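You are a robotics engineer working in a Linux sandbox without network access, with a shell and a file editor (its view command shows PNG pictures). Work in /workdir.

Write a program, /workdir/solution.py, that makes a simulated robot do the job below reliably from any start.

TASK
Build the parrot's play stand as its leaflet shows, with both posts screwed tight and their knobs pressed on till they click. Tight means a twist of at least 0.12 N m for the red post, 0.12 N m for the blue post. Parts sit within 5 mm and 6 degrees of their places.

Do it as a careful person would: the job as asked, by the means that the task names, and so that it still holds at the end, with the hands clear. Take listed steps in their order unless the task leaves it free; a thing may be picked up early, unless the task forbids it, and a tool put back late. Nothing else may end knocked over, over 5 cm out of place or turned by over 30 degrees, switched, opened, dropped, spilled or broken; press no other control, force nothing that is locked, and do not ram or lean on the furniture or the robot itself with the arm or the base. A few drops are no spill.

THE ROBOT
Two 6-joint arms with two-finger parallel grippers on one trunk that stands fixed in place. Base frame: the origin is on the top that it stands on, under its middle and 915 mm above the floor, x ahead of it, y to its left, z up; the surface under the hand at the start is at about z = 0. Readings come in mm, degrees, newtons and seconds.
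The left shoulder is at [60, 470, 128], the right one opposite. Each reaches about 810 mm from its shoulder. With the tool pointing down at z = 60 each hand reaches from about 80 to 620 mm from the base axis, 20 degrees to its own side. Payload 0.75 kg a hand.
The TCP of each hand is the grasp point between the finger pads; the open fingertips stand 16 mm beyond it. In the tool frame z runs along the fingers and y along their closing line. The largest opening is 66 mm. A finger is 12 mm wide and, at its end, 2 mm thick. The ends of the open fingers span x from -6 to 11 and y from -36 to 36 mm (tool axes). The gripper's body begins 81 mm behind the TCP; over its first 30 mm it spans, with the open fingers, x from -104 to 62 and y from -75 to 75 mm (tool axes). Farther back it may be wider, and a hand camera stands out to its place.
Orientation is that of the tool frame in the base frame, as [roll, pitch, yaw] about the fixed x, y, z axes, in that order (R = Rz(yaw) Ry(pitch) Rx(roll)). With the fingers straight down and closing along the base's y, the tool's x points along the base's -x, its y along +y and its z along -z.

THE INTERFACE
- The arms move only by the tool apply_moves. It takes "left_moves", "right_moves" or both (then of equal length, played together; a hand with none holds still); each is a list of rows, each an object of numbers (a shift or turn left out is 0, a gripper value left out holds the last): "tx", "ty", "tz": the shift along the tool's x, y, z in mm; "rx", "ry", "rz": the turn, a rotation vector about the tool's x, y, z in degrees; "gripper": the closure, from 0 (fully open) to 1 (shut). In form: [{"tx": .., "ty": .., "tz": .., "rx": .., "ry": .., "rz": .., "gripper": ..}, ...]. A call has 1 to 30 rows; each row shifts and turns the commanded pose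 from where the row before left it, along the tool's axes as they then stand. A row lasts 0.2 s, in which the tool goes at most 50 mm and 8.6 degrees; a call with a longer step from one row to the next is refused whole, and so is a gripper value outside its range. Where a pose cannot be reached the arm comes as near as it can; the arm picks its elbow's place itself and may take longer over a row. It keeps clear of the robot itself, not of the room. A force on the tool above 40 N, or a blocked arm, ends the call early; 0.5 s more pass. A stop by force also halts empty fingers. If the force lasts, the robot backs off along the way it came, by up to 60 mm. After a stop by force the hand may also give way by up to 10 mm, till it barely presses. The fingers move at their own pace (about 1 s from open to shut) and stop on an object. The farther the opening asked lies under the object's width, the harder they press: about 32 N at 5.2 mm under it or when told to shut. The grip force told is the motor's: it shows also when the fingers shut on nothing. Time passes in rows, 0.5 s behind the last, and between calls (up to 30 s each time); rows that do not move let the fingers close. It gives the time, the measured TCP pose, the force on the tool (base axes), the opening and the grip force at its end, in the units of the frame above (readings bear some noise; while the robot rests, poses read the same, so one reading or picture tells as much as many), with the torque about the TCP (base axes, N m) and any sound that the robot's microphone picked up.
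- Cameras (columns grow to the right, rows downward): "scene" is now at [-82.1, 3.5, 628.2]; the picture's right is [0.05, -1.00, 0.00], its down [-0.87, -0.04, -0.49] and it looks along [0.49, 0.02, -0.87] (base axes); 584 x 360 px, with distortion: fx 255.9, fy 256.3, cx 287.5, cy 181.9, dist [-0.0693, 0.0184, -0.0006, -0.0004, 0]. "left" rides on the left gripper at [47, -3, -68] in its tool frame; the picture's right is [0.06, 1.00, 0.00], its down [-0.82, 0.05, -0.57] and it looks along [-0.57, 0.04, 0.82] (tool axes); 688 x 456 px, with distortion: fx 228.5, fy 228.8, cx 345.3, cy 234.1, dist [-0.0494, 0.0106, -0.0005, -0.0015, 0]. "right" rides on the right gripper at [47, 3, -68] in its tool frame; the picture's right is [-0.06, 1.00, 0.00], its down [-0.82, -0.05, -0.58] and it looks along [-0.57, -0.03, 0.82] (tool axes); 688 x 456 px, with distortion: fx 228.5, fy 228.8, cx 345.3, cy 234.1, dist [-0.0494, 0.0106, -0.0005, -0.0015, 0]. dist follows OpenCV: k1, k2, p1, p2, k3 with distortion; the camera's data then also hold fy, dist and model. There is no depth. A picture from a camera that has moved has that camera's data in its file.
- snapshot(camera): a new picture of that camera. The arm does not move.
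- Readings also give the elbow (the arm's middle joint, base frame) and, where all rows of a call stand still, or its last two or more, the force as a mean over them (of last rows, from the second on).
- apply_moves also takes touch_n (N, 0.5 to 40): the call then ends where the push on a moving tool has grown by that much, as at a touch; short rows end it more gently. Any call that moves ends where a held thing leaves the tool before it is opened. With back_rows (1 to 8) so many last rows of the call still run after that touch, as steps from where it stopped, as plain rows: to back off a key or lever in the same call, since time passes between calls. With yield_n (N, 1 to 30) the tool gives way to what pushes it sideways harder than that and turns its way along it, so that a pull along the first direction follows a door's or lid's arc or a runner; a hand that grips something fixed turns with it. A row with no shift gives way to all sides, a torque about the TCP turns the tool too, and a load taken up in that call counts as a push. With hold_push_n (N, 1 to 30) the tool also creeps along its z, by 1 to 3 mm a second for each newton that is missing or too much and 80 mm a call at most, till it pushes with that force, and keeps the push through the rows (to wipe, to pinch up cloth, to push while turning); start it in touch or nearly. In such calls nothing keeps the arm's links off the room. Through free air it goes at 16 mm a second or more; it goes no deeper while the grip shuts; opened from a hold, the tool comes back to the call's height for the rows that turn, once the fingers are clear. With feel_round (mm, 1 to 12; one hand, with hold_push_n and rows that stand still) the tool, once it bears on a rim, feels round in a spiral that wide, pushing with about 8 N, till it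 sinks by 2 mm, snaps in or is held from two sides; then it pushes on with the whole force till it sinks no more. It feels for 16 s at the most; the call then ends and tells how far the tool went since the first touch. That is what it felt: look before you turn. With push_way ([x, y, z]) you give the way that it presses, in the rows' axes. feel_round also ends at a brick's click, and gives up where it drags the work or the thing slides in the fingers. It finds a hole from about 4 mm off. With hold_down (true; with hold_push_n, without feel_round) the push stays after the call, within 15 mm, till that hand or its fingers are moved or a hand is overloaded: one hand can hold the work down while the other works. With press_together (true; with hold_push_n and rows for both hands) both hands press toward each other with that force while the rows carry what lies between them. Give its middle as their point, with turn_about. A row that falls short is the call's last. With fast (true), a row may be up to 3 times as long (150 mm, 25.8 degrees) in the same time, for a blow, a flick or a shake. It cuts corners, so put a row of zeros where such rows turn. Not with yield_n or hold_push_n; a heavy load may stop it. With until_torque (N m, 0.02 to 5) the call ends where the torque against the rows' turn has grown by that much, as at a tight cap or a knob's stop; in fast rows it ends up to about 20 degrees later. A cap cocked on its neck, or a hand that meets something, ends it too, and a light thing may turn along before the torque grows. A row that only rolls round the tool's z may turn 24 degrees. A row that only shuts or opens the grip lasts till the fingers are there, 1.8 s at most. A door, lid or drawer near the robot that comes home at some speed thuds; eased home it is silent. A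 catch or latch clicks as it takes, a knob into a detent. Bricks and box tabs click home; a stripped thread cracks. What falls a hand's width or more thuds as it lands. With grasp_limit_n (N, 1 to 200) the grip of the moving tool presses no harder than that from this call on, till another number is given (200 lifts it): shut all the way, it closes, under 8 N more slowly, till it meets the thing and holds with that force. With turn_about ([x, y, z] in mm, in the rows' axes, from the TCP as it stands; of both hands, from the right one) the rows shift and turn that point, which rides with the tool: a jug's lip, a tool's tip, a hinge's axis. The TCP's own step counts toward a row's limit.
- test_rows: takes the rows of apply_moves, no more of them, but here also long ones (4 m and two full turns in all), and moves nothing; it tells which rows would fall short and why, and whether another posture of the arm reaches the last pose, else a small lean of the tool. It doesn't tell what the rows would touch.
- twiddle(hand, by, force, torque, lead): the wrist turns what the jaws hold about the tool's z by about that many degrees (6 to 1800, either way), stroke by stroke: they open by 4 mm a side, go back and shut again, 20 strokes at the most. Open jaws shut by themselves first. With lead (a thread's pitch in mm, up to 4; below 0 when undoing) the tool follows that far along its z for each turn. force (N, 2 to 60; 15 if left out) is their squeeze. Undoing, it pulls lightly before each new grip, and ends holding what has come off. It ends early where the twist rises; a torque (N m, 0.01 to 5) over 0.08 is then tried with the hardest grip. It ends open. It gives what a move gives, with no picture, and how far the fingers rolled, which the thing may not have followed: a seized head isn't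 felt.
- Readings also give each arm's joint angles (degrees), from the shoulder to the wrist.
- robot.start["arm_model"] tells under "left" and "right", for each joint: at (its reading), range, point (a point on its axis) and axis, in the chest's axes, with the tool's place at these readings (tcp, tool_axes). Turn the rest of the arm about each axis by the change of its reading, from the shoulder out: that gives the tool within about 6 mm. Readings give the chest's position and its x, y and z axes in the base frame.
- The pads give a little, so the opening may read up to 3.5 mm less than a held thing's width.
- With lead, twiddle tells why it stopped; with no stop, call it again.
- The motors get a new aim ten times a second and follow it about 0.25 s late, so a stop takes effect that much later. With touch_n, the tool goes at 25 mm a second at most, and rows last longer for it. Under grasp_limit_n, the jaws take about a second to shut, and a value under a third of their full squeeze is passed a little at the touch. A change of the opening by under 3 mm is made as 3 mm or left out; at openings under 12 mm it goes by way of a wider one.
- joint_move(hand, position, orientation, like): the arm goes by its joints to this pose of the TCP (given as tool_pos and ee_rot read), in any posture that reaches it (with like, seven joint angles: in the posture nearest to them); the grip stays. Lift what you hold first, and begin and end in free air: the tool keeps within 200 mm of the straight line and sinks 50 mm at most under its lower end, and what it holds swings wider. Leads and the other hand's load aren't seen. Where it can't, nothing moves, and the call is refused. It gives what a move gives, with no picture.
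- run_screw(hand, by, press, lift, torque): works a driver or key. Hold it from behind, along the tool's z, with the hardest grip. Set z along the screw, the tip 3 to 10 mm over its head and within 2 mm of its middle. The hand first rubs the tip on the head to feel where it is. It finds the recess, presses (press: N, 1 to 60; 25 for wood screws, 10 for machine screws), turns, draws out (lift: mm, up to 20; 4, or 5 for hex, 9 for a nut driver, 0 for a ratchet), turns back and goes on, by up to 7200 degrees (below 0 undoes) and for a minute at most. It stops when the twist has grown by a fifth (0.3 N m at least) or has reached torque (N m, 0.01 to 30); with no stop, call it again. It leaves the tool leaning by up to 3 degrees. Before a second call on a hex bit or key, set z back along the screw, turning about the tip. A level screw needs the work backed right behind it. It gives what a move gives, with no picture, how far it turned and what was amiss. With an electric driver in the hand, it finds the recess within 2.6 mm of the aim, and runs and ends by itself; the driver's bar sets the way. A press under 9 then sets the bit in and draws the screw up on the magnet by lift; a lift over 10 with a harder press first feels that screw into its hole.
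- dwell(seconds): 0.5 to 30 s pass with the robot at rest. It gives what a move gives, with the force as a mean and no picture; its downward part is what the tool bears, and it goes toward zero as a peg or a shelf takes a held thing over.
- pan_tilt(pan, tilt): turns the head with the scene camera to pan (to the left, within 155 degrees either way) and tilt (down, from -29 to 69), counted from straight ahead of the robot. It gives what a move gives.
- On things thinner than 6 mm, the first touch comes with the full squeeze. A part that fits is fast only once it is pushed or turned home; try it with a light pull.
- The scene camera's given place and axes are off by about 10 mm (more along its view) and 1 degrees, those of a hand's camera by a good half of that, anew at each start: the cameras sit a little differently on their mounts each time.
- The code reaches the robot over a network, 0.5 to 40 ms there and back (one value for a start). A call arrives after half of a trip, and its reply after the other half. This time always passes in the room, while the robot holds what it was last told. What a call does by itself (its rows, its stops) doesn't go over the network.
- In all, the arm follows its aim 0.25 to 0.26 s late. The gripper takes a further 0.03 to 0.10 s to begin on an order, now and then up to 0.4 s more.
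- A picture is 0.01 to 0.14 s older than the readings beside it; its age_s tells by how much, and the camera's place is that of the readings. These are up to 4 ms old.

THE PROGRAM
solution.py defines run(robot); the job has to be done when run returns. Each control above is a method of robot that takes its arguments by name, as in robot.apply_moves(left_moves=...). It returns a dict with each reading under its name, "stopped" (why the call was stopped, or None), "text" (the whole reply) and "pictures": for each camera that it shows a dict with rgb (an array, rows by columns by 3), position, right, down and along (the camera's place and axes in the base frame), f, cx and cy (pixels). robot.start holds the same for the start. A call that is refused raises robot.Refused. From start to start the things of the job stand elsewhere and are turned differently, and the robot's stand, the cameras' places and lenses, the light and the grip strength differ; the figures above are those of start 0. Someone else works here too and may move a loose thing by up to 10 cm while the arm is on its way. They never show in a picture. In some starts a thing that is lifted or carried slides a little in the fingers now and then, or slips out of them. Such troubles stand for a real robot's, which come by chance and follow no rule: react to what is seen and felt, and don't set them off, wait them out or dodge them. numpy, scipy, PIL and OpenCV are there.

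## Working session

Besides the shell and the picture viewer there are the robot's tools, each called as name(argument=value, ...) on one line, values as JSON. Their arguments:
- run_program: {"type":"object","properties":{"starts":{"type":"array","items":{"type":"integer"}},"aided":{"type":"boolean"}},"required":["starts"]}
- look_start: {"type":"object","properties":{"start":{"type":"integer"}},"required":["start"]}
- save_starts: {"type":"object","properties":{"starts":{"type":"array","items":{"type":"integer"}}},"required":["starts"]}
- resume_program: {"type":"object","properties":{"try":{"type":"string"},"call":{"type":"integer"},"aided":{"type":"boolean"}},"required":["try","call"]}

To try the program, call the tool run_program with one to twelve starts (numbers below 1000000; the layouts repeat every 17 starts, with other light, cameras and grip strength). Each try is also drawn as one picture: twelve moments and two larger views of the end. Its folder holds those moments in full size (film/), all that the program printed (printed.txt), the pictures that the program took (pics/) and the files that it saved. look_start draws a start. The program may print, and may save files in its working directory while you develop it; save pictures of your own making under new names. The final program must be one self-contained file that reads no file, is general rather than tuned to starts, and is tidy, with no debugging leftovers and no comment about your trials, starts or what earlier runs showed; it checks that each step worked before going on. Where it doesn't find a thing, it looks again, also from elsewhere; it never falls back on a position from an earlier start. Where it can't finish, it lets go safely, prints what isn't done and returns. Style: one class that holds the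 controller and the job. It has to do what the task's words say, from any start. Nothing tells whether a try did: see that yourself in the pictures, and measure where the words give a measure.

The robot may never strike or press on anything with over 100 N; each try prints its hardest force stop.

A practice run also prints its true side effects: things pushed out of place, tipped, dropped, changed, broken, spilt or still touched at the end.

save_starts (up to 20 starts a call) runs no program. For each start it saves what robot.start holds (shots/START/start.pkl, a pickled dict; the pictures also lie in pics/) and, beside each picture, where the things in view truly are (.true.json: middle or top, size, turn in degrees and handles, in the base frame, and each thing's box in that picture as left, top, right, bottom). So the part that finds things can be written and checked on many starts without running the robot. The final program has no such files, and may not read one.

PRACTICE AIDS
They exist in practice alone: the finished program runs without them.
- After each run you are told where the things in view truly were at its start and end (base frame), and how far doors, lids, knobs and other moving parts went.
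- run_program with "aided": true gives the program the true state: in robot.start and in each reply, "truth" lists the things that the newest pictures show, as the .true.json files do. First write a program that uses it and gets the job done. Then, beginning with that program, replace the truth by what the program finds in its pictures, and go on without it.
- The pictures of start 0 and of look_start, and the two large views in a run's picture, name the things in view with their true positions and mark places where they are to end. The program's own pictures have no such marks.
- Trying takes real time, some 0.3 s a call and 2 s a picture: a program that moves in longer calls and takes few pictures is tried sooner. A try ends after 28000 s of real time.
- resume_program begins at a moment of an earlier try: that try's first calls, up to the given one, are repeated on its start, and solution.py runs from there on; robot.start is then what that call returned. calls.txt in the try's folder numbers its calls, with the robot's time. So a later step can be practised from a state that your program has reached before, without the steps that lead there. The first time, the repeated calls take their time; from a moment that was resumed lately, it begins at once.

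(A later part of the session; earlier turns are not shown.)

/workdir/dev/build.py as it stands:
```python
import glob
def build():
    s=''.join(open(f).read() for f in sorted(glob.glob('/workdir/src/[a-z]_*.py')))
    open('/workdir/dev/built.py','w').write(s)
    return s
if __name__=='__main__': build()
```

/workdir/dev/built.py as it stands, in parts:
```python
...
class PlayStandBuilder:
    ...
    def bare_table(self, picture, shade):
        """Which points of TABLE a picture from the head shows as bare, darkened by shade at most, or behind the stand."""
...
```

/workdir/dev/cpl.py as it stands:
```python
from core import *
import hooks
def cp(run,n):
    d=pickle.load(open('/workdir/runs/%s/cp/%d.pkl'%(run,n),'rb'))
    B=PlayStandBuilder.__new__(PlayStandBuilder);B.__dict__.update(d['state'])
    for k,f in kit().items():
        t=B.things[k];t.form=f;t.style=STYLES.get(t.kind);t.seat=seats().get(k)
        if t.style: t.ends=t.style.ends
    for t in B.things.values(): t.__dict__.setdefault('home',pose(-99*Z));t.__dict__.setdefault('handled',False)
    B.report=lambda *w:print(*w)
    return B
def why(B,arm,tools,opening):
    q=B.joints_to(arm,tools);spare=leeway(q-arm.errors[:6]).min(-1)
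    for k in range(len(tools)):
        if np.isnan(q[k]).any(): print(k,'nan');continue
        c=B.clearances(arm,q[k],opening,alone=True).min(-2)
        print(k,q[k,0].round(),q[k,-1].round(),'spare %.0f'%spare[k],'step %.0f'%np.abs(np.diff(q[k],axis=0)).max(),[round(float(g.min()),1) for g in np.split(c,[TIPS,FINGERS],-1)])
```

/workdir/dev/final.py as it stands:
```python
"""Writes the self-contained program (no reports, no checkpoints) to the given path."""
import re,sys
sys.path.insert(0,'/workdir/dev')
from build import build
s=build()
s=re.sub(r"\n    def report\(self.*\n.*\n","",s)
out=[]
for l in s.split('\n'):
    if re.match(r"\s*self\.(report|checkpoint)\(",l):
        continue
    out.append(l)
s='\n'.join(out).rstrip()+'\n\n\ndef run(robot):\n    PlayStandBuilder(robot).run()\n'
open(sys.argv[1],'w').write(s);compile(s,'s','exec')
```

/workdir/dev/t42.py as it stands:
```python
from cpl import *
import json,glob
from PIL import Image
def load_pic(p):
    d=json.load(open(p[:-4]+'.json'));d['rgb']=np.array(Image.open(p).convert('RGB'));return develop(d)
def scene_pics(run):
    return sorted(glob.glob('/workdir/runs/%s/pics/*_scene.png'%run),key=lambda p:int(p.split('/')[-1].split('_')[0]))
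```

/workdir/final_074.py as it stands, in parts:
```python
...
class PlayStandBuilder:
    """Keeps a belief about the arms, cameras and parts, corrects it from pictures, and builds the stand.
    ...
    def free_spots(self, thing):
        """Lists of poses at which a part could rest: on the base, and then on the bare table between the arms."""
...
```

View /workdir/runs/074_start133/film.png

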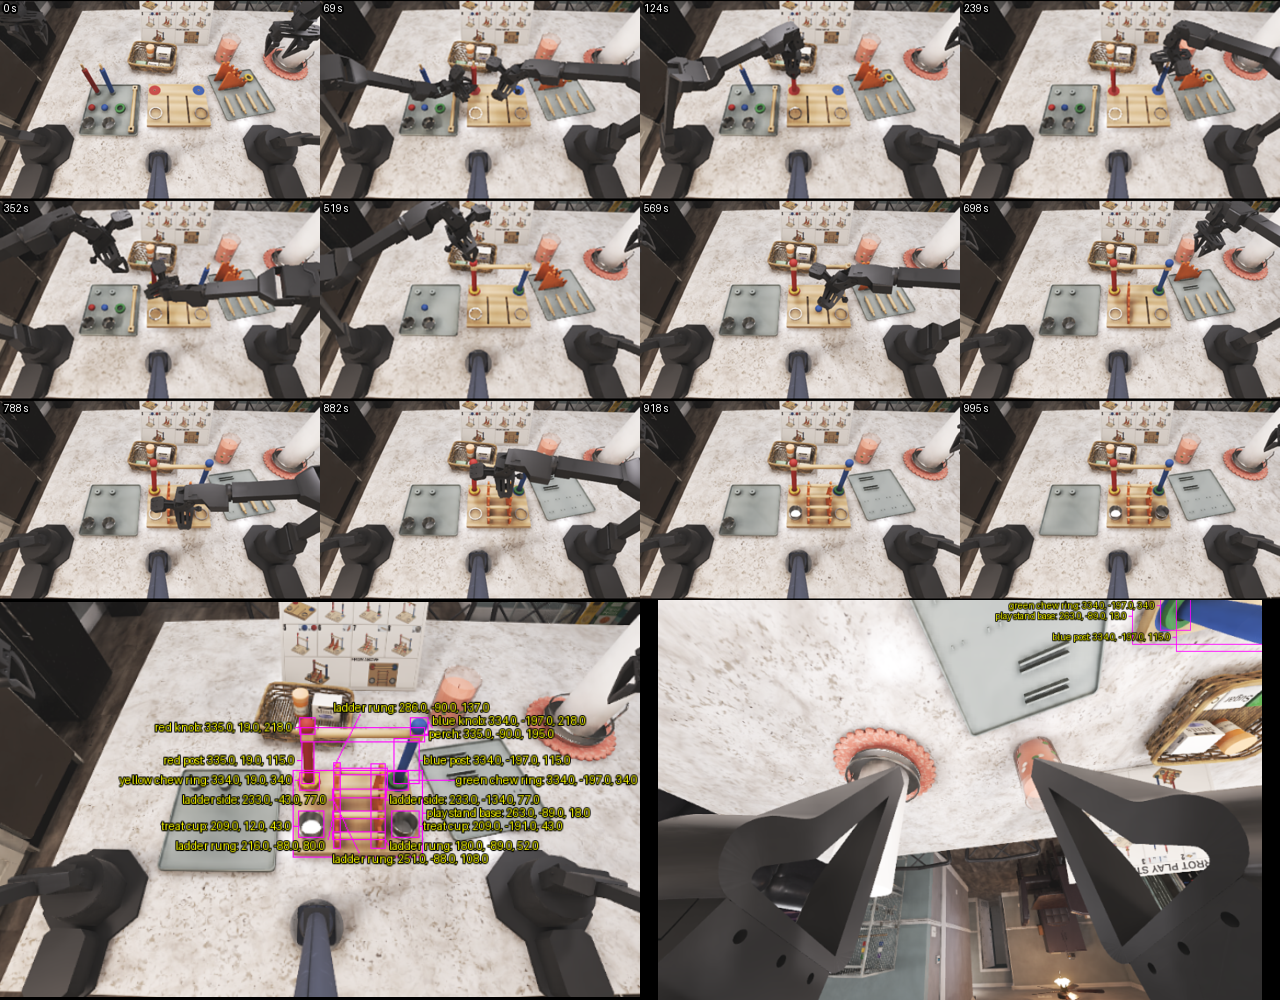

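```bash
cd /workdir && python3 dev/build.py && python3 dev/final.py solution.py && python3 dev/lint.py solution.py && diff final_074.py solution.py; cp -r src src_075
```

```text
unused def __init__ 793
attrs stored never loaded set()
classes ['Trouble', 'Blocked', 'Misheld', 'PlayStandBuilder']
long 165
763a764
> TABLE = lattice(np.arange(20, 520, 4), np.arange(-260, 260, 4), [0]).reshape(125, 130, 3)  # where parts may be set down
803a805
>         self.bare = np.ones(TABLE.shape[:2], bool)
1407,1408c1409,1410
<         picture = self.take_picture('scene')
<         self.find('scene', picture, self.base)
---
>         overview = self.take_picture('scene')
>         self.find('scene', overview, self.base)
1411c1413
<                 self.find('scene', picture, thing)
---
>                 self.find('scene', overview, thing)
1431a1434
>         self.bare = self.bare_table(overview, 0.17)
1433a1437,1446
>     def bare_table(self, picture, shade):
>         """Which points of TABLE a picture from the head shows as bare, darkened by shade at most, or behind the stand."""
>         picture.pose = self.where(self.cameras['scene'])
>         pixels = pixels_of(picture, TABLE)
>         light, strength = [cv2.medianBlur(sample(image, pixels), 5) for image in (picture.light, picture.strength)]
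>         stand = np.vstack([moved_spheres(self.where(thing), thing.form.beads + [0, 0, 0, 6])
>                            for thing in self.things.values() if thing is self.base or thing.parent is self.base])
>         hidden = np.array([behind_spheres(stand, picture.pose[:3, 3], row) for row in TABLE])
>         return ((light > np.percentile(light, 85) - shade) & (strength < 0.11) | hidden) & in_view(picture, pixels)
> 
1656c1669,1672
<         """Lists of poses at which a part could rest: on the base, and then on the bare table between the arms."""
---
>         """Lists of poses at which a part could rest: on the base, and then on the bare table, best between the arms."""
>         def margins(points):
>             return sample(room, (points[..., 1::-1] - TABLE[0, 0, 1::-1]) / 4)
> 
1665,1669c1681,1682
<         picture = self.look('scene')
<         xs, ys = np.arange(20.0, 520, 4), np.arange(-260.0, 260, 4)
<         pixels = pixels_of(picture, lattice(xs, ys, [0])).reshape(len(xs), len(ys), 2)
<         light, strength = [cv2.medianBlur(sample(image, pixels), 5) for image in (picture.light, picture.strength)]
<         bare = (light > np.percentile(light, 85) - 0.17) & (strength < 0.11) & in_view(picture, pixels)
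---
>         bare = self.bare & self.bare_table(self.look('scene'), 0.3)
>         bare &= self.room(np.insert(TABLE + 20 * Z, 3, 0, -1), others + [self.base]) > 6
1671c1684,1685
<         spots = (pose(lattice(xs[::4], ys[::4], [0]))[:, None] @ lies).reshape(-1, 4, 4)
---
>         tiles = TABLE.reshape(len(TABLE) // 5, 5, -1, 5, 3).swapaxes(1, 2).reshape(-1, 25, 3)
>         spots = (pose(tiles[np.arange(len(tiles)), margins(tiles).argmax(1)])[:, None] @ lies).reshape(-1, 4, 4)
1673,1674c1687,1689
<         spots = spots[(sample(room, (beads[..., 1::-1] - [ys[0], xs[0]]) / 4) > beads[..., 3] + 8).all(1)]
<         yield spots[np.argsort(np.max([length(spots[:, :3, 3] - shoulder) for shoulder in SHOULDERS.values()], 0))][:40]
---
>         spots = spots[(margins(beads) > beads[..., 3] + 8).all(1)]
>         spots = spots[np.argsort(np.max([length(spots[:, :3, 3] - shoulder) for shoulder in SHOULDERS.values()], 0))]
>         yield from np.split(spots[:120], [40])
```

```bash
cd /workdir/dev && cat > t46.py <<'E'
from t42 import *
import re,importlib.util
sp=importlib.util.spec_from_file_location('old','/workdir/final_074.py');old=importlib.util.module_from_spec(sp);sp.loader.exec_module(old)
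for run in ('073_start120','073_start123','073_start125','073_start128','073_start131','067_start114','069_start119'):
    n=int(re.findall(r'^ *(\d+) .*CHECKPOINT survey',open('/workdir/runs/%s/out.txt'%run).read(),re.M)[0])
    B=cp(run,n);first=load_pic(scene_pics(run)[1]);B.bare=B.bare_table(first,0.17)
    B.park=lambda *a,**k:None;B.look=lambda name:first
    print(run,{k:([len(s) for s in B.free_spots(B.things[k])],[len(s) for s in old.PlayStandBuilder.free_spots(B,B.things[k])]) for k in ('red post','perch','side 1','rung 1')})
E
python3 t46.py
```

```text
073_start120 {'red post': ([0, 40, 80], [0, 40]), 'perch': ([8, 37, 0], [8, 36]), 'side 1': ([24, 40, 80], [24, 40]), 'rung 1': ([12, 40, 80], [12, 40])}
073_start123 {'red post': ([0, 40, 24], [0, 40]), 'perch': ([8, 24, 0], [8, 20]), 'side 1': ([24, 40, 80], [24, 40]), 'rung 1': ([12, 40, 80], [12, 40])}
073_start125 {'red post': ([0, 40, 80], [0, 40]), 'perch': ([8, 35, 0], [8, 40]), 'side 1': ([24, 40, 80], [24, 40]), 'rung 1': ([12, 40, 80], [12, 40])}
073_start128 {'red post': ([0, 40, 69], [0, 40]), 'perch': ([8, 31, 0], [8, 32]), 'side 1': ([24, 40, 80], [24, 40]), 'rung 1': ([12, 40, 80], [12, 40])}
073_start131 {'red post': ([0, 40, 80], [0, 40]), 'perch': ([8, 36, 0], [8, 24]), 'side 1': ([24, 40, 80], [24, 40]), 'rung 1': ([12, 40, 80], [12, 40])}
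067_start114 {'red post': ([0, 40, 53], [0, 40]), 'perch': ([8, 37, 0], [8, 31]), 'side 1': ([24, 40, 80], [24, 40]), 'rung 1': ([12, 40, 50], [12, 40])}
069_start119 {'red post': ([0, 40, 15], [0, 40]), 'perch': ([8, 6, 0], [8, 5]), 'side 1': ([24, 40, 80], [24, 40]), 'rung 1': ([12, 40, 80], [12, 40])}
```

run_program(starts=[165,182,199,216,157,174,153,143,144,145,146,147], aided=false)

```text
start 165: the program ran to its end; ended at 897 s after 721 calls; force stops 0; side effects: none; picture: runs/075_start165/film.png
truly, at the start (base frame, mm): play stand base middle [225.0, -79.0, 18.0], turned 7.0 degrees; ladder side middle [334.0, -352.0, 72.0], turned 9.0 degrees; ladder side middle [393.0, -343.0, 72.0], turned 9.0 degrees; ladder rung middle [227.0, -315.0, 12.0], turned -81.0 degrees; ladder rung middle [236.0, -374.0, 12.0], turned -81.0 degrees; ladder rung middle [246.0, -434.0, 12.0], turned -81.0 degrees; ladder rung middle [256.0, -493.0, 12.0], turned -81.0 degrees; treat cup middle [151.0, 290.0, 22.0], turned -91.0 degrees; treat cup middle [149.0, 200.0, 22.0], turned -91.0 degrees; yellow chew ring middle [393.0, -464.0, 13.0], turned -81.0 degrees; green chew ring middle [232.0, 164.0, 13.0], turned -91.0 degrees; perch middle [236.0, 102.0, 14.0], turned -1.0 degrees; red post middle [324.0, 287.0, 111.0], turned -91.0 degrees; red knob middle [236.0, 299.0, 18.0], turned -91.0 degrees; blue post middle [323.0, 212.0, 111.0], turned -91.0 degrees; blue knob middle [235.0, 237.0, 18.0], turned -91.0 degrees
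truly, at the end (base frame, mm): play stand base middle [222.0, -81.0, 18.0], turned 9.0 degrees; ladder side middle [182.0, -117.0, 77.0], turned 9.0 degrees; ladder side middle [271.0, -104.0, 77.0], turned 9.0 degrees; ladder rung middle [235.0, -162.0, 52.0], turned -81.0 degrees; ladder rung middle [229.0, -127.0, 80.0], turned -81.0 degrees; ladder rung middle [225.0, -93.0, 108.0], turned -81.0 degrees; ladder rung middle [219.0, -58.0, 136.0], turned -81.0 degrees; treat cup middle [129.0, -150.0, 43.0], turned -128.0 degrees; treat cup middle [332.0, -119.0, 43.0], turned -37.0 degrees; yellow chew ring middle [104.0, -27.0, 34.0], turned -28.0 degrees; green chew ring middle [318.0, 7.0, 34.0], turned 67.0 degrees; perch middle [210.0, -10.0, 195.0], turned 9.0 degrees; red post middle [104.0, -26.0, 115.0], turned -137.0 degrees; red knob middle [104.0, -26.0, 218.0], turned -128.0 degrees; blue post middle [318.0, 7.0, 115.0], turned -86.0 degrees; blue knob middle [318.0, 7.0, 218.0], turned -112.0 degrees
truly, parts that move: second island drawer slides from 0 (shut) to 400 (open) mm: 0 at the start, 0 to 0 on the way, 0 at the end
Trouble with the cup 2: the cup 2 is not where it was
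The play stand is built.

start 182: the program ran to its end; ended at 919 s after 739 calls; force stops 0; side effects: none; picture: runs/075_start182/film.png
truly, at the start (base frame, mm): play stand base middle [225.0, -79.0, 18.0], turned 7.0 degrees; ladder side middle [334.0, -352.0, 72.0], turned 9.0 degrees; ladder side middle [393.0, -343.0, 72.0], turned 9.0 degrees; ladder rung middle [227.0, -315.0, 12.0], turned -81.0 degrees; ladder rung middle [236.0, -374.0, 12.0], turned -81.0 degrees; ladder rung middle [246.0, -433.0, 12.0], turned -81.0 degrees; ladder rung middle [256.0, -493.0, 12.0], turned -81.0 degrees; treat cup middle [151.0, 290.0, 22.0], turned -91.0 degrees; treat cup middle [149.0, 200.0, 22.0], turned -91.0 degrees; yellow chew ring middle [393.0, -464.0, 13.0], turned -81.0 degrees; green chew ring middle [232.0, 164.0, 13.0], turned -91.0 degrees; perch middle [235.0, 102.0, 14.0], turned -1.0 degrees; red post middle [324.0, 287.0, 111.0], turned -91.0 degrees; red knob middle [236.0, 299.0, 18.0], turned -91.0 degrees; blue post middle [323.0, 212.0, 111.0], turned -91.0 degrees; blue knob middle [235.0, 237.0, 18.0], turned -91.0 degrees
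truly, at the end (base frame, mm): play stand base middle [220.0, -79.0, 18.0], turned 9.0 degrees; ladder side middle [181.0, -116.0, 77.0], turned 9.0 degrees; ladder side middle [270.0, -102.0, 77.0], turned 9.0 degrees; ladder rung middle [234.0, -161.0, 52.0], turned -81.0 degrees; ladder rung middle [228.0, -126.0, 80.0], turned -81.0 degrees; ladder rung middle [222.0, -91.0, 108.0], turned -81.0 degrees; ladder rung middle [217.0, -57.0, 136.0], turned -81.0 degrees; treat cup middle [127.0, -148.0, 43.0], turned -52.0 degrees; treat cup middle [329.0, -117.0, 43.0], turned 53.0 degrees; yellow chew ring middle [102.0, -24.0, 34.0], turned -29.0 degrees; green chew ring middle [316.0, 9.0, 34.0], turned 5.0 degrees; perch middle [209.0, -9.0, 195.0], turned 9.0 degrees; red post middle [102.0, -25.0, 115.0], turned -163.0 degrees; red knob middle [102.0, -25.0, 218.0], turned -127.0 degrees; blue post middle [316.0, 9.0, 115.0], turned -78.0 degrees; blue knob middle [316.0, 9.0, 218.0], turned -98.0 degrees
truly, parts that move: second island drawer slides from 0 (shut) to 400 (open) mm: 0 at the start, 0 to 0 on the way, 0 at the end
The play stand is built.

start 199: the program ran to its end; ended at 923 s after 734 calls; force stops 0; side effects: none; picture: runs/075_start199/film.png
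truly, at the start (base frame, mm): play stand base middle [225.0, -79.0, 18.0], turned 7.0 degrees; ladder side middle [334.0, -352.0, 72.0], turned 9.0 degrees; ladder side middle [393.0, -343.0, 72.0], turned 9.0 degrees; ladder rung middle [227.0, -315.0, 12.0], turned -81.0 degrees; ladder rung middle [236.0, -374.0, 12.0], turned -81.0 degrees; ladder rung middle [246.0, -433.0, 12.0], turned -81.0 degrees; ladder rung middle [256.0, -493.0, 12.0], turned -81.0 degrees; treat cup middle [151.0, 290.0, 22.0], turned -91.0 degrees; treat cup middle [149.0, 200.0, 22.0], turned -91.0 degrees; yellow chew ring middle [393.0, -464.0, 13.0], turned -81.0 degrees; green chew ring middle [232.0, 164.0, 13.0], turned -91.0 degrees; perch middle [235.0, 102.0, 14.0], turned -1.0 degrees; red post middle [324.0, 287.0, 111.0], turned -91.0 degrees; red knob middle [236.0, 299.0, 18.0], turned -91.0 degrees; blue post middle [323.0, 212.0, 111.0], turned -91.0 degrees; blue knob middle [235.0, 237.0, 18.0], turned -91.0 degrees
truly, at the end (base frame, mm): play stand base middle [220.0, -79.0, 18.0], turned 9.0 degrees; ladder side middle [181.0, -115.0, 77.0], turned 9.0 degrees; ladder side middle [270.0, -101.0, 77.0], turned 9.0 degrees; ladder rung middle [234.0, -160.0, 52.0], turned -81.0 degrees; ladder rung middle [229.0, -126.0, 80.0], turned -81.0 degrees; ladder rung middle [223.0, -91.0, 108.0], turned -81.0 degrees; ladder rung middle [219.0, -56.0, 136.0], turned -81.0 degrees; treat cup middle [329.0, -116.0, 43.0], turned -158.0 degrees; treat cup middle [129.0, -147.0, 43.0], turned 128.0 degrees; yellow chew ring middle [102.0, -25.0, 34.0], turned -28.0 degrees; green chew ring middle [315.0, 9.0, 34.0], turned 48.0 degrees; perch middle [209.0, -8.0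, 195.0], turned 9.0 degrees; red post middle [103.0, -24.0, 115.0], turned -148.0 degrees; red knob middle [103.0, -24.0, 218.0], turned -128.0 degrees; blue post middle [316.0, 9.0, 115.0], turned -86.0 degrees; blue knob middle [316.0, 9.0, 218.0], turned -96.0 degrees
Trouble with the green ring: the green ring is not where it was
The play stand is built.

start 216: the program ran to its end; ended at 886 s after 732 calls; force stops 0; side effects: none; picture: runs/075_start216/film.png
truly, at the start (base frame, mm): play stand base middle [225.0, -79.0, 18.0], turned 7.0 degrees; ladder side middle [334.0, -352.0, 72.0], turned 9.0 degrees; ladder side middle [393.0, -343.0, 72.0], turned 9.0 degrees; ladder rung middle [227.0, -315.0, 12.0], turned -81.0 degrees; ladder rung middle [236.0, -374.0, 12.0], turned -81.0 degrees; ladder rung middle [246.0, -434.0, 12.0], turned -81.0 degrees; ladder rung middle [256.0, -493.0, 12.0], turned -81.0 degrees; treat cup middle [151.0, 290.0, 22.0], turned -91.0 degrees; treat cup middle [149.0, 200.0, 22.0], turned -91.0 degrees; yellow chew ring middle [393.0, -464.0, 13.0], turned -81.0 degrees; green chew ring middle [232.0, 164.0, 13.0], turned -91.0 degrees; perch middle [236.0, 102.0, 14.0], turned -1.0 degrees; red post middle [324.0, 287.0, 111.0], turned -91.0 degrees; red knob middle [236.0, 299.0, 18.0], turned -91.0 degrees; blue post middle [323.0, 212.0, 111.0], turned -91.0 degrees; blue knob middle [235.0, 237.0, 18.0], turned -91.0 degrees
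truly, at the end (base frame, mm): play stand base middle [223.0, -82.0, 18.0], turned 9.0 degrees; ladder side middle [183.0, -118.0, 77.0], turned 9.0 degrees; ladder side middle [273.0, -104.0, 77.0], turned 9.0 degrees; ladder rung middle [236.0, -163.0, 53.0], turned -81.0 degrees; ladder rung middle [231.0, -128.0, 81.0], turned -81.0 degrees; ladder rung middle [225.0, -94.0, 108.0], turned -81.0 degrees; ladder rung middle [219.0, -59.0, 136.0], turned -81.0 degrees; treat cup middle [129.0, -151.0, 43.0], turned -128.0 degrees; treat cup middle [332.0, -121.0, 43.0], turned -22.0 degrees; yellow chew ring middle [106.0, -26.0, 34.0], turned -38.0 degrees; green chew ring middle [318.0, 5.0, 34.0], turned 67.0 degrees; perch middle [212.0, -10.0, 195.0], turned 9.0 degrees; red post middle [105.0, -27.0, 115.0], turned -142.0 degrees; red knob middle [105.0, -27.0, 218.0], turned -127.0 degrees; blue post middle [319.0, 6.0, 115.0], turned -86.0 degrees; blue knob middle [319.0, 6.0, 218.0], turned -83.0 degrees
truly, parts that move: second island drawer slides from 0 (shut) to 400 (open) mm: 0 at the start, 0 to 0 on the way, 0 at the end
The play stand is built.

start 157: the program ran to its end; ended at 1191 s after 997 calls; force stops 0; side effects: none; picture: runs/075_start157/film.png
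truly, at the start (base frame, mm): play stand base middle [238.0, -112.0, 18.0], turned -3.0 degrees; ladder side middle [349.0, -360.0, 72.0], turned 6.0 degrees; ladder side middle [408.0, -354.0, 72.0], turned 6.0 degrees; ladder rung middle [244.0, -316.0, 12.0], turned -84.0 degrees; ladder rung middle [250.0, -375.0, 12.0], turned -84.0 degrees; ladder rung middle [256.0, -435.0, 12.0], turned -84.0 degrees; ladder rung middle [261.0, -495.0, 12.0], turned -84.0 degrees; treat cup middle [183.0, 290.0, 22.0], turned -89.0 degrees; treat cup middle [185.0, 200.0, 22.0], turned -89.0 degrees; yellow chew ring middle [400.0, -475.0, 13.0], turned -84.0 degrees; green chew ring middle [269.0, 167.0, 13.0], turned -89.0 degrees; perch middle [275.0, 105.0, 14.0], turned 1.0 degrees; red post middle [356.0, 294.0, 111.0], turned -89.0 degrees; red knob middle [268.0, 302.0, 18.0], turned -89.0 degrees; blue post middle [358.0, 219.0, 111.0], turned -89.0 degrees; blue knob middle [269.0, 240.0, 18.0], turned -89.0 degrees
truly, at the end (base frame, mm): play stand base middle [237.0, -122.0, 18.0], turned -4.0 degrees; ladder side middle [190.0, -149.0, 77.0], turned -4.0 degrees; ladder side middle [281.0, -154.0, 77.0], turned -4.0 degrees; ladder rung middle [232.0, -204.0, 52.0], turned -93.0 degrees; ladder rung middle [235.0, -169.0, 80.0], turned -93.0 degrees; ladder rung middle [237.0, -134.0, 108.0], turned -93.0 degrees; ladder rung middle [240.0, -99.0, 136.0], turned -93.0 degrees; treat cup middle [133.0, -171.0, 43.0], turned 42.0 degrees; treat cup middle [337.0, -183.0, 43.0], turned -63.0 degrees; yellow chew ring middle [135.0, -43.0, 34.0], turned -12.0 degrees; green chew ring middle [349.0, -57.0, 34.0], turned 155.0 degrees; perch middle [242.0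, -50.0, 195.0], turned 176.0 degrees; red post middle [134.0, -43.0, 115.0], turned -119.0 degrees; red knob middle [134.0, -43.0, 218.0], turned -123.0 degrees; blue post middle [350.0, -57.0, 115.0], turned -108.0 degrees; blue knob middle [350.0, -57.0, 218.0], turned 27.0 degrees
Trouble with the red post: the red post does not go in
Trouble with the red post: a pose is out of reach
Trouble with the yellow ring: the yellow ring is not where it was
The play stand is built.

start 174: the program ran to its end; ended at 1177 s after 1028 calls; force stops 0; side effects: none; picture: runs/075_start174/film.png
truly, at the start (base frame, mm): play stand base middle [238.0, -112.0, 18.0], turned -3.0 degrees; ladder side middle [349.0, -360.0, 72.0], turned 6.0 degrees; ladder side middle [408.0, -354.0, 72.0], turned 6.0 degrees; ladder rung middle [244.0, -316.0, 12.0], turned -84.0 degrees; ladder rung middle [250.0, -375.0, 12.0], turned -84.0 degrees; ladder rung middle [256.0, -435.0, 12.0], turned -84.0 degrees; ladder rung middle [261.0, -495.0, 12.0], turned -84.0 degrees; treat cup middle [183.0, 290.0, 22.0], turned -89.0 degrees; treat cup middle [185.0, 200.0, 22.0], turned -89.0 degrees; yellow chew ring middle [400.0, -475.0, 13.0], turned -84.0 degrees; green chew ring middle [269.0, 167.0, 13.0], turned -89.0 degrees; perch middle [275.0, 105.0, 14.0], turned 1.0 degrees; red post middle [356.0, 294.0, 111.0], turned -89.0 degrees; red knob middle [268.0, 302.0, 18.0], turned -89.0 degrees; blue post middle [358.0, 219.0, 111.0], turned -89.0 degrees; blue knob middle [269.0, 240.0, 18.0], turned -89.0 degrees
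truly, at the end (base frame, mm): play stand base middle [235.0, -118.0, 18.0], turned -3.0 degrees; ladder side middle [188.0, -146.0, 77.0], turned -3.0 degrees; ladder side middle [278.0, -150.0, 77.0], turned -3.0 degrees; ladder rung middle [230.0, -200.0, 52.0], turned -93.0 degrees; ladder rung middle [233.0, -165.0, 80.0], turned -92.0 degrees; ladder rung middle [234.0, -131.0, 108.0], turned -93.0 degrees; ladder rung middle [237.0, -95.0, 136.0], turned -93.0 degrees; treat cup middle [130.0, -169.0, 43.0], turned 43.0 degrees; treat cup middle [335.0, -177.0, 43.0], turned -62.0 degrees; yellow chew ring middle [131.0, -41.0, 34.0], turned -14.0 degrees; green chew ring middle [346.0, -51.0, 34.0], turned 155.0 degrees; perch middle [239.0, -46.0, 195.0], turned 177.0 degrees; red post middle [131.0, -40.0, 115.0], turned -136.0 degrees; red knob middle [131.0, -40.0, 218.0], turned -123.0 degrees; blue post middle [347.0, -52.0, 115.0], turned -111.0 degrees; blue knob middle [347.0, -52.0, 218.0], turned 27.0 degrees
truly, parts that move: second island drawer slides from 0 (shut) to 400 (open) mm: 0 at the start, 0 to 0 on the way, 0 at the end
Trouble with the side 1: the side 1 does not go in
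Trouble with the side 1: the side 1 does not go in
The play stand is built.

start 153: the program ran to its end; ended at 952 s after 761 calls; force stops 0; side effects: none; picture: runs/075_start153/film.png
truly, at the start (base frame, mm): play stand base middle [263.0, -74.0, 18.0], turned -173.0 degrees; ladder side middle [358.0, -336.0, 72.0], turned 15.0 degrees; ladder side middle [416.0, -321.0, 72.0], turned 15.0 degrees; ladder rung middle [247.0, -310.0, 12.0], turned -75.0 degrees; ladder rung middle [263.0, -368.0, 12.0], turned -75.0 degrees; ladder rung middle [278.0, -426.0, 12.0], turned -75.0 degrees; ladder rung middle [294.0, -484.0, 12.0], turned -75.0 degrees; treat cup middle [191.0, 311.0, 22.0], turned -91.0 degrees; treat cup middle [190.0, 221.0, 22.0], turned -91.0 degrees; yellow chew ring middle [427.0, -442.0, 13.0], turned -75.0 degrees; green chew ring middle [273.0, 185.0, 13.0], turned -91.0 degrees; perch middle [277.0, 123.0, 14.0], turned -1.0 degrees; red post middle [364.0, 309.0, 111.0], turned -91.0 degrees; red knob middle [276.0, 320.0, 18.0], turned -91.0 degrees; blue post middle [363.0, 234.0, 111.0], turned -91.0 degrees; blue knob middle [276.0, 258.0, 18.0], turned -91.0 degrees
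truly, at the end (base frame, mm): play stand base middle [252.0, -81.0, 18.0], turned -176.0 degrees; ladder side middle [295.0, -47.0, 77.0], turned -176.0 degrees; ladder side middle [205.0, -55.0, 77.0], turned -176.0 degrees; ladder rung middle [246.0, 1.0, 52.0], turned -85.0 degrees; ladder rung middle [249.0, -34.0, 80.0], turned -85.0 degrees; ladder rung middle [252.0, -69.0, 108.0], turned -85.0 degrees; ladder rung middle [255.0, -103.0, 136.0], turned -85.0 degrees; treat cup middle [146.0, -34.0, 43.0], turned -55.0 degrees; treat cup middle [350.0, -18.0, 43.0], turned -161.0 degrees; yellow chew ring middle [365.0, -145.0, 34.0], turned -174.0 degrees; green chew ring middle [151.0, -162.0, 34.0], turned 109.0 degrees; perch middle [258.0, -154.0, 195.0], turned 4.0 degrees; red post middle [365.0, -145.0, 115.0], turned -25.0 degrees; red knob middle [365.0, -145.0, 218.0], turned -12.0 degrees; blue post middle [150.0, -161.0, 115.0], turned 73.0 degrees; blue knob middle [150.0, -161.0, 218.0], turned -56.0 degrees
Trouble with the yellow ring: the yellow ring cannot be put there as it is held
The play stand is built.

start 143: the program ran to its end; ended at 989 s after 760 calls; force stops 1, the hardest at 42 N; side effects: none; picture: runs/075_start143/film.png
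truly, at the start (base frame, mm): play stand base middle [285.0, -91.0, 18.0], turned -91.0 degrees; ladder side middle [358.0, -364.0, 72.0], turned 0.0 degrees; ladder side middle [418.0, -363.0, 72.0], turned 0.0 degrees; ladder rung middle [258.0, -310.0, 12.0], turned -90.0 degrees; ladder rung middle [258.0, -370.0, 12.0], turned -90.0 degrees; ladder rung middle [258.0, -430.0, 12.0], turned -90.0 degrees; ladder rung middle [258.0, -490.0, 12.0], turned -90.0 degrees; treat cup middle [171.0, 336.0, 22.0], turned -100.0 degrees; treat cup middle [155.0, 247.0, 22.0], turned -100.0 degrees; yellow chew ring middle [398.0, -483.0, 13.0], turned -90.0 degrees; green chew ring middle [231.0, 198.0, 13.0], turned -100.0 degrees; perch middle [225.0, 136.0, 14.0], turned -10.0 degrees; red post middle [341.0, 306.0, 111.0], turned -100.0 degrees; red knob middle [256.0, 331.0, 18.0], turned -100.0 degrees; blue post middle [328.0, 232.0, 111.0], turned -100.0 degrees; blue knob middle [245.0, 270.0, 18.0], turned -100.0 degrees
truly, at the end (base frame, mm): play stand base middle [279.0, -89.0, 18.0], turned -91.0 degrees; ladder side middle [251.0, -43.0, 77.0], turned -91.0 degrees; ladder side middle [248.0, -133.0, 77.0], turned -91.0 degrees; ladder rung middle [232.0, -87.0, 80.0], turned -2.0 degrees; ladder rung middle [196.0, -88.0, 52.0], turned -1.0 degrees; ladder rung middle [267.0, -90.0, 108.0], turned -2.0 degrees; ladder rung middle [302.0, -90.0, 136.0], turned -1.0 degrees; treat cup middle [228.0, 15.0, 43.0], turned -131.0 degrees; treat cup middle [222.0, -191.0, 43.0], turned -85.0 degrees; yellow chew ring middle [354.0, 18.0, 34.0], turned -128.0 degrees; green chew ring middle [348.0, -199.0, 34.0], turned 111.0 degrees; perch middle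 [352.0, -92.0, 195.0], turned 89.0 degrees; red post middle [354.0, 17.0, 115.0], turned -37.0 degrees; red knob middle [354.0, 17.0, 218.0], turned -133.0 degrees; blue post middle [348.0, -199.0, 115.0], turned 127.0 degrees; blue knob middle [348.0, -199.0, 218.0], turned -157.0 degrees
Trouble with the green ring: stopped in row 8 (right hand): the force on the tool passed its limit at 42 N (the readings are from after the stop); the commanded pose is now the measured one
Trouble with the green ring: the green ring cannot be put there as it is held
The play stand is built.

start 144: the program ran to its end; ended at 897 s after 674 calls; force stops 0; side effects: none; picture: runs/075_start144/film.png
truly, at the start (base frame, mm): play stand base middle [267.0, -90.0, 18.0], turned -90.0 degrees; ladder side middle [350.0, -372.0, 72.0], turned 4.0 degrees; ladder side middle [410.0, -368.0, 72.0], turned 4.0 degrees; ladder rung middle [246.0, -325.0, 12.0], turned -86.0 degrees; ladder rung middle [250.0, -385.0, 12.0], turned -86.0 degrees; ladder rung middle [254.0, -444.0, 12.0], turned -86.0 degrees; ladder rung middle [258.0, -504.0, 12.0], turned -86.0 degrees; treat cup middle [172.0, 318.0, 22.0], turned -85.0 degrees; treat cup middle [180.0, 228.0, 22.0], turned -85.0 degrees; yellow chew ring middle [398.0, -489.0, 13.0], turned -86.0 degrees; green chew ring middle [265.0, 200.0, 13.0], turned -85.0 degrees; perch middle [275.0, 138.0, 14.0], turned 5.0 degrees; red post middle [345.0, 332.0, 111.0], turned -85.0 degrees; red knob middle [256.0, 335.0, 18.0], turned -85.0 degrees; blue post middle [351.0, 257.0, 111.0], turned -85.0 degrees; blue knob middle [261.0, 273.0, 18.0], turned -85.0 degrees
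truly, at the end (base frame, mm): play stand base middle [268.0, -90.0, 18.0], turned -91.0 degrees; ladder side middle [238.0, -135.0, 77.0], turned -91.0 degrees; ladder side middle [238.0, -43.0, 77.0], turned -91.0 degrees; ladder rung middle [185.0, -88.0, 53.0], turned 0.0 degrees; ladder rung middle [221.0, -88.0, 81.0], turned 0.0 degrees; ladder rung middle [256.0, -88.0, 109.0], turned -1.0 degrees; ladder rung middle [291.0, -89.0, 137.0], turned -1.0 degrees; treat cup middle [215.0, 12.0, 43.0], turned -101.0 degrees; treat cup middle [212.0, -190.0, 43.0], turned -57.0 degrees; yellow chew ring middle [340.0, 18.0, 34.0], turned -127.0 degrees; green chew ring middle [339.0, -199.0, 34.0], turned 140.0 degrees; perch middle [340.0, -90.0, 195.0], turned 89.0 degrees; red post middle [341.0, 17.0, 115.0], turned -26.0 degrees; red knob middle [341.0, 17.0, 218.0], turned -118.0 degrees; blue post middle [339.0, -199.0, 115.0], turned 155.0 degrees; blue knob middle [339.0, -199.0, 218.0], turned -148.0 degrees
The play stand is built.

start 145: the program ran to its end; ended at 958 s after 730 calls; force stops 0; side effects: none; picture: runs/075_start145/film.png
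truly, at the start (base frame, mm): play stand base middle [267.0, -90.0, 18.0], turned -90.0 degrees; ladder side middle [342.0, -345.0, 72.0], turned -1.0 degrees; ladder side middle [402.0, -347.0, 72.0], turned -1.0 degrees; ladder rung middle [244.0, -289.0, 12.0], turned -91.0 degrees; ladder rung middle [242.0, -349.0, 12.0], turned -91.0 degrees; ladder rung middle [241.0, -409.0, 12.0], turned -91.0 degrees; ladder rung middle [239.0, -469.0, 12.0], turned -91.0 degrees; treat cup middle [172.0, 305.0, 22.0], turned -90.0 degrees; treat cup middle [172.0, 215.0, 22.0], turned -90.0 degrees; yellow chew ring middle [379.0, -466.0, 13.0], turned -91.0 degrees; green chew ring middle [255.0, 180.0, 13.0], turned -90.0 degrees; perch middle [260.0, 118.0, 14.0], turned 0.0 degrees; red post middle [345.0, 306.0, 111.0], turned -90.0 degrees; red knob middle [257.0, 315.0, 18.0], turned -90.0 degrees; blue post middle [345.0, 231.0, 111.0], turned -90.0 degrees; blue knob middle [257.0, 253.0, 18.0], turned -90.0 degrees
truly, at the end (base frame, mm): play stand base middle [263.0, -91.0, 18.0], turned -91.0 degrees; ladder side middle [234.0, -45.0, 77.0], turned -91.0 degrees; ladder side middle [233.0, -135.0, 77.0], turned -91.0 degrees; ladder rung middle [181.0, -90.0, 52.0], turned -1.0 degrees; ladder rung middle [216.0, -91.0, 80.0], turned -1.0 degrees; ladder rung middle [287.0, -90.0, 136.0], turned -1.0 degrees; ladder rung middle [252.0, -90.0, 108.0], turned -1.0 degrees; treat cup middle [208.0, -192.0, 43.0], turned -121.0 degrees; treat cup middle [210.0, 12.0, 43.0], turned -107.0 degrees; yellow chew ring middle [336.0, 16.0, 34.0], turned -125.0 degrees; green chew ring middle [334.0, -200.0, 34.0], turned 135.0 degrees; perch middle [336.0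, -91.0, 195.0], turned 89.0 degrees; red post middle [337.0, 17.0, 115.0], turned -50.0 degrees; red knob middle [337.0, 17.0, 218.0], turned -104.0 degrees; blue post middle [334.0, -199.0, 115.0], turned -105.0 degrees; blue knob middle [334.0, -199.0, 218.0], turned -151.0 degrees
Trouble with the cup 1: the cup 1 is not where it was
The play stand is built.

start 146: the program ran to its end; ended at 918 s after 684 calls; force stops 0; side effects: none; picture: runs/075_start146/film.png
truly, at the start (base frame, mm): play stand base middle [261.0, -89.0, 18.0], turned -89.0 degrees; ladder side middle [364.0, -372.0, 72.0], turned -7.0 degrees; ladder side middle [424.0, -380.0, 72.0], turned -7.0 degrees; ladder rung middle [272.0, -306.0, 12.0], turned -97.0 degrees; ladder rung middle [264.0, -365.0, 12.0], turned -97.0 degrees; ladder rung middle [257.0, -425.0, 12.0], turned -97.0 degrees; ladder rung middle [249.0, -484.0, 12.0], turned -97.0 degrees; treat cup middle [190.0, 316.0, 22.0], turned -97.0 degrees; treat cup middle [179.0, 226.0, 22.0], turned -97.0 degrees; yellow chew ring middle [389.0, -496.0, 13.0], turned -97.0 degrees; green chew ring middle [257.0, 181.0, 13.0], turned -97.0 degrees; perch middle [254.0, 119.0, 14.0], turned -7.0 degrees; red post middle [362.0, 294.0, 111.0], turned -97.0 degrees; red knob middle [276.0, 315.0, 18.0], turned -97.0 degrees; blue post middle [353.0, 220.0, 111.0], turned -97.0 degrees; blue knob middle [268.0, 254.0, 18.0], turned -97.0 degrees
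truly, at the end (base frame, mm): play stand base middle [258.0, -87.0, 18.0], turned -90.0 degrees; ladder side middle [228.0, -42.0, 77.0], turned -90.0 degrees; ladder side middle [229.0, -132.0, 77.0], turned -90.0 degrees; ladder rung middle [212.0, -87.0, 80.0], turned 0.0 degrees; ladder rung middle [177.0, -87.0, 52.0], turned 0.0 degrees; ladder rung middle [281.0, -88.0, 136.0], turned 0.0 degrees; ladder rung middle [246.0, -87.0, 108.0], turned 0.0 degrees; treat cup middle [203.0, 14.0, 43.0], turned -126.0 degrees; treat cup middle [204.0, -188.0, 48.0], turned -64.0 degrees; yellow chew ring middle [330.0, 22.0, 34.0], turned -141.0 degrees; green chew ring middle [330.0, -194.0, 34.0], turned 169.0 degrees; perch middle [330.0, -87.0, 195.0], turned -90.0 degrees; red post middle [330.0, 21.0, 115.0], turned -77.0 degrees; red knob middle [330.0, 21.0, 218.0], turned -126.0 degrees; blue post middle [331.0, -195.0, 115.0], turned -115.0 degrees; blue knob middle [331.0, -195.0, 218.0], turned -154.0 degrees
truly, parts that move: first island drawer slides from 0 (shut) to 400 (open) mm: 0 at the start, 0 to 0 on the way, 0 at the end
Trouble with the cup 2: the cup 2 has not stayed in its place
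The play stand is built.

start 147: the program ran to its end; ended at 895 s after 683 calls; force stops 0; side effects: none; picture: runs/075_start147/film.png
truly, at the start (base frame, mm): play stand base middle [267.0, -91.0, 18.0], turned -89.0 degrees; ladder side middle [355.0, -372.0, 72.0], turned 4.0 degrees; ladder side middle [415.0, -368.0, 72.0], turned 4.0 degrees; ladder rung middle [252.0, -326.0, 12.0], turned -86.0 degrees; ladder rung middle [256.0, -386.0, 12.0], turned -86.0 degrees; ladder rung middle [261.0, -446.0, 12.0], turned -86.0 degrees; ladder rung middle [265.0, -505.0, 12.0], turned -86.0 degrees; treat cup middle [197.0, 327.0, 22.0], turned -93.0 degrees; treat cup middle [193.0, 237.0, 22.0], turned -93.0 degrees; yellow chew ring middle [404.0, -489.0, 13.0], turned -86.0 degrees; green chew ring middle [275.0, 199.0, 13.0], turned -93.0 degrees; perch middle [277.0, 136.0, 14.0], turned -3.0 degrees; red post middle [370.0, 319.0, 111.0], turned -93.0 degrees; red knob middle [283.0, 333.0, 18.0], turned -93.0 degrees; blue post middle [367.0, 244.0, 111.0], turned -93.0 degrees; blue knob middle [280.0, 271.0, 18.0], turned -93.0 degrees
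truly, at the end (base frame, mm): play stand base middle [260.0, -91.0, 18.0], turned -89.0 degrees; ladder side middle [231.0, -136.0, 77.0], turned -89.0 degrees; ladder side middle [230.0, -46.0, 77.0], turned -89.0 degrees; ladder rung middle [178.0, -92.0, 52.0], turned 1.0 degrees; ladder rung middle [213.0, -92.0, 80.0], turned 1.0 degrees; ladder rung middle [248.0, -91.0, 108.0], turned 1.0 degrees; ladder rung middle [282.0, -89.0, 136.0], turned 1.0 degrees; treat cup middle [207.0, -193.0, 43.0], turned -150.0 degrees; treat cup middle [204.0, 9.0, 43.0], turned -107.0 degrees; yellow chew ring middle [330.0, 17.0, 34.0], turned -115.0 degrees; green chew ring middle [334.0, -198.0, 34.0], turned -158.0 degrees; perch middle [331.0, -90.0, 195.0], turned 91.0 degrees; red post middle [331.0, 18.0, 115.0], turned -47.0 degrees; red knob middle [331.0, 18.0, 218.0], turned -129.0 degrees; blue post middle [334.0, -198.0, 115.0], turned -127.0 degrees; blue knob middle [334.0, -198.0, 218.0], turned -138.0 degrees
The play stand is built.
```

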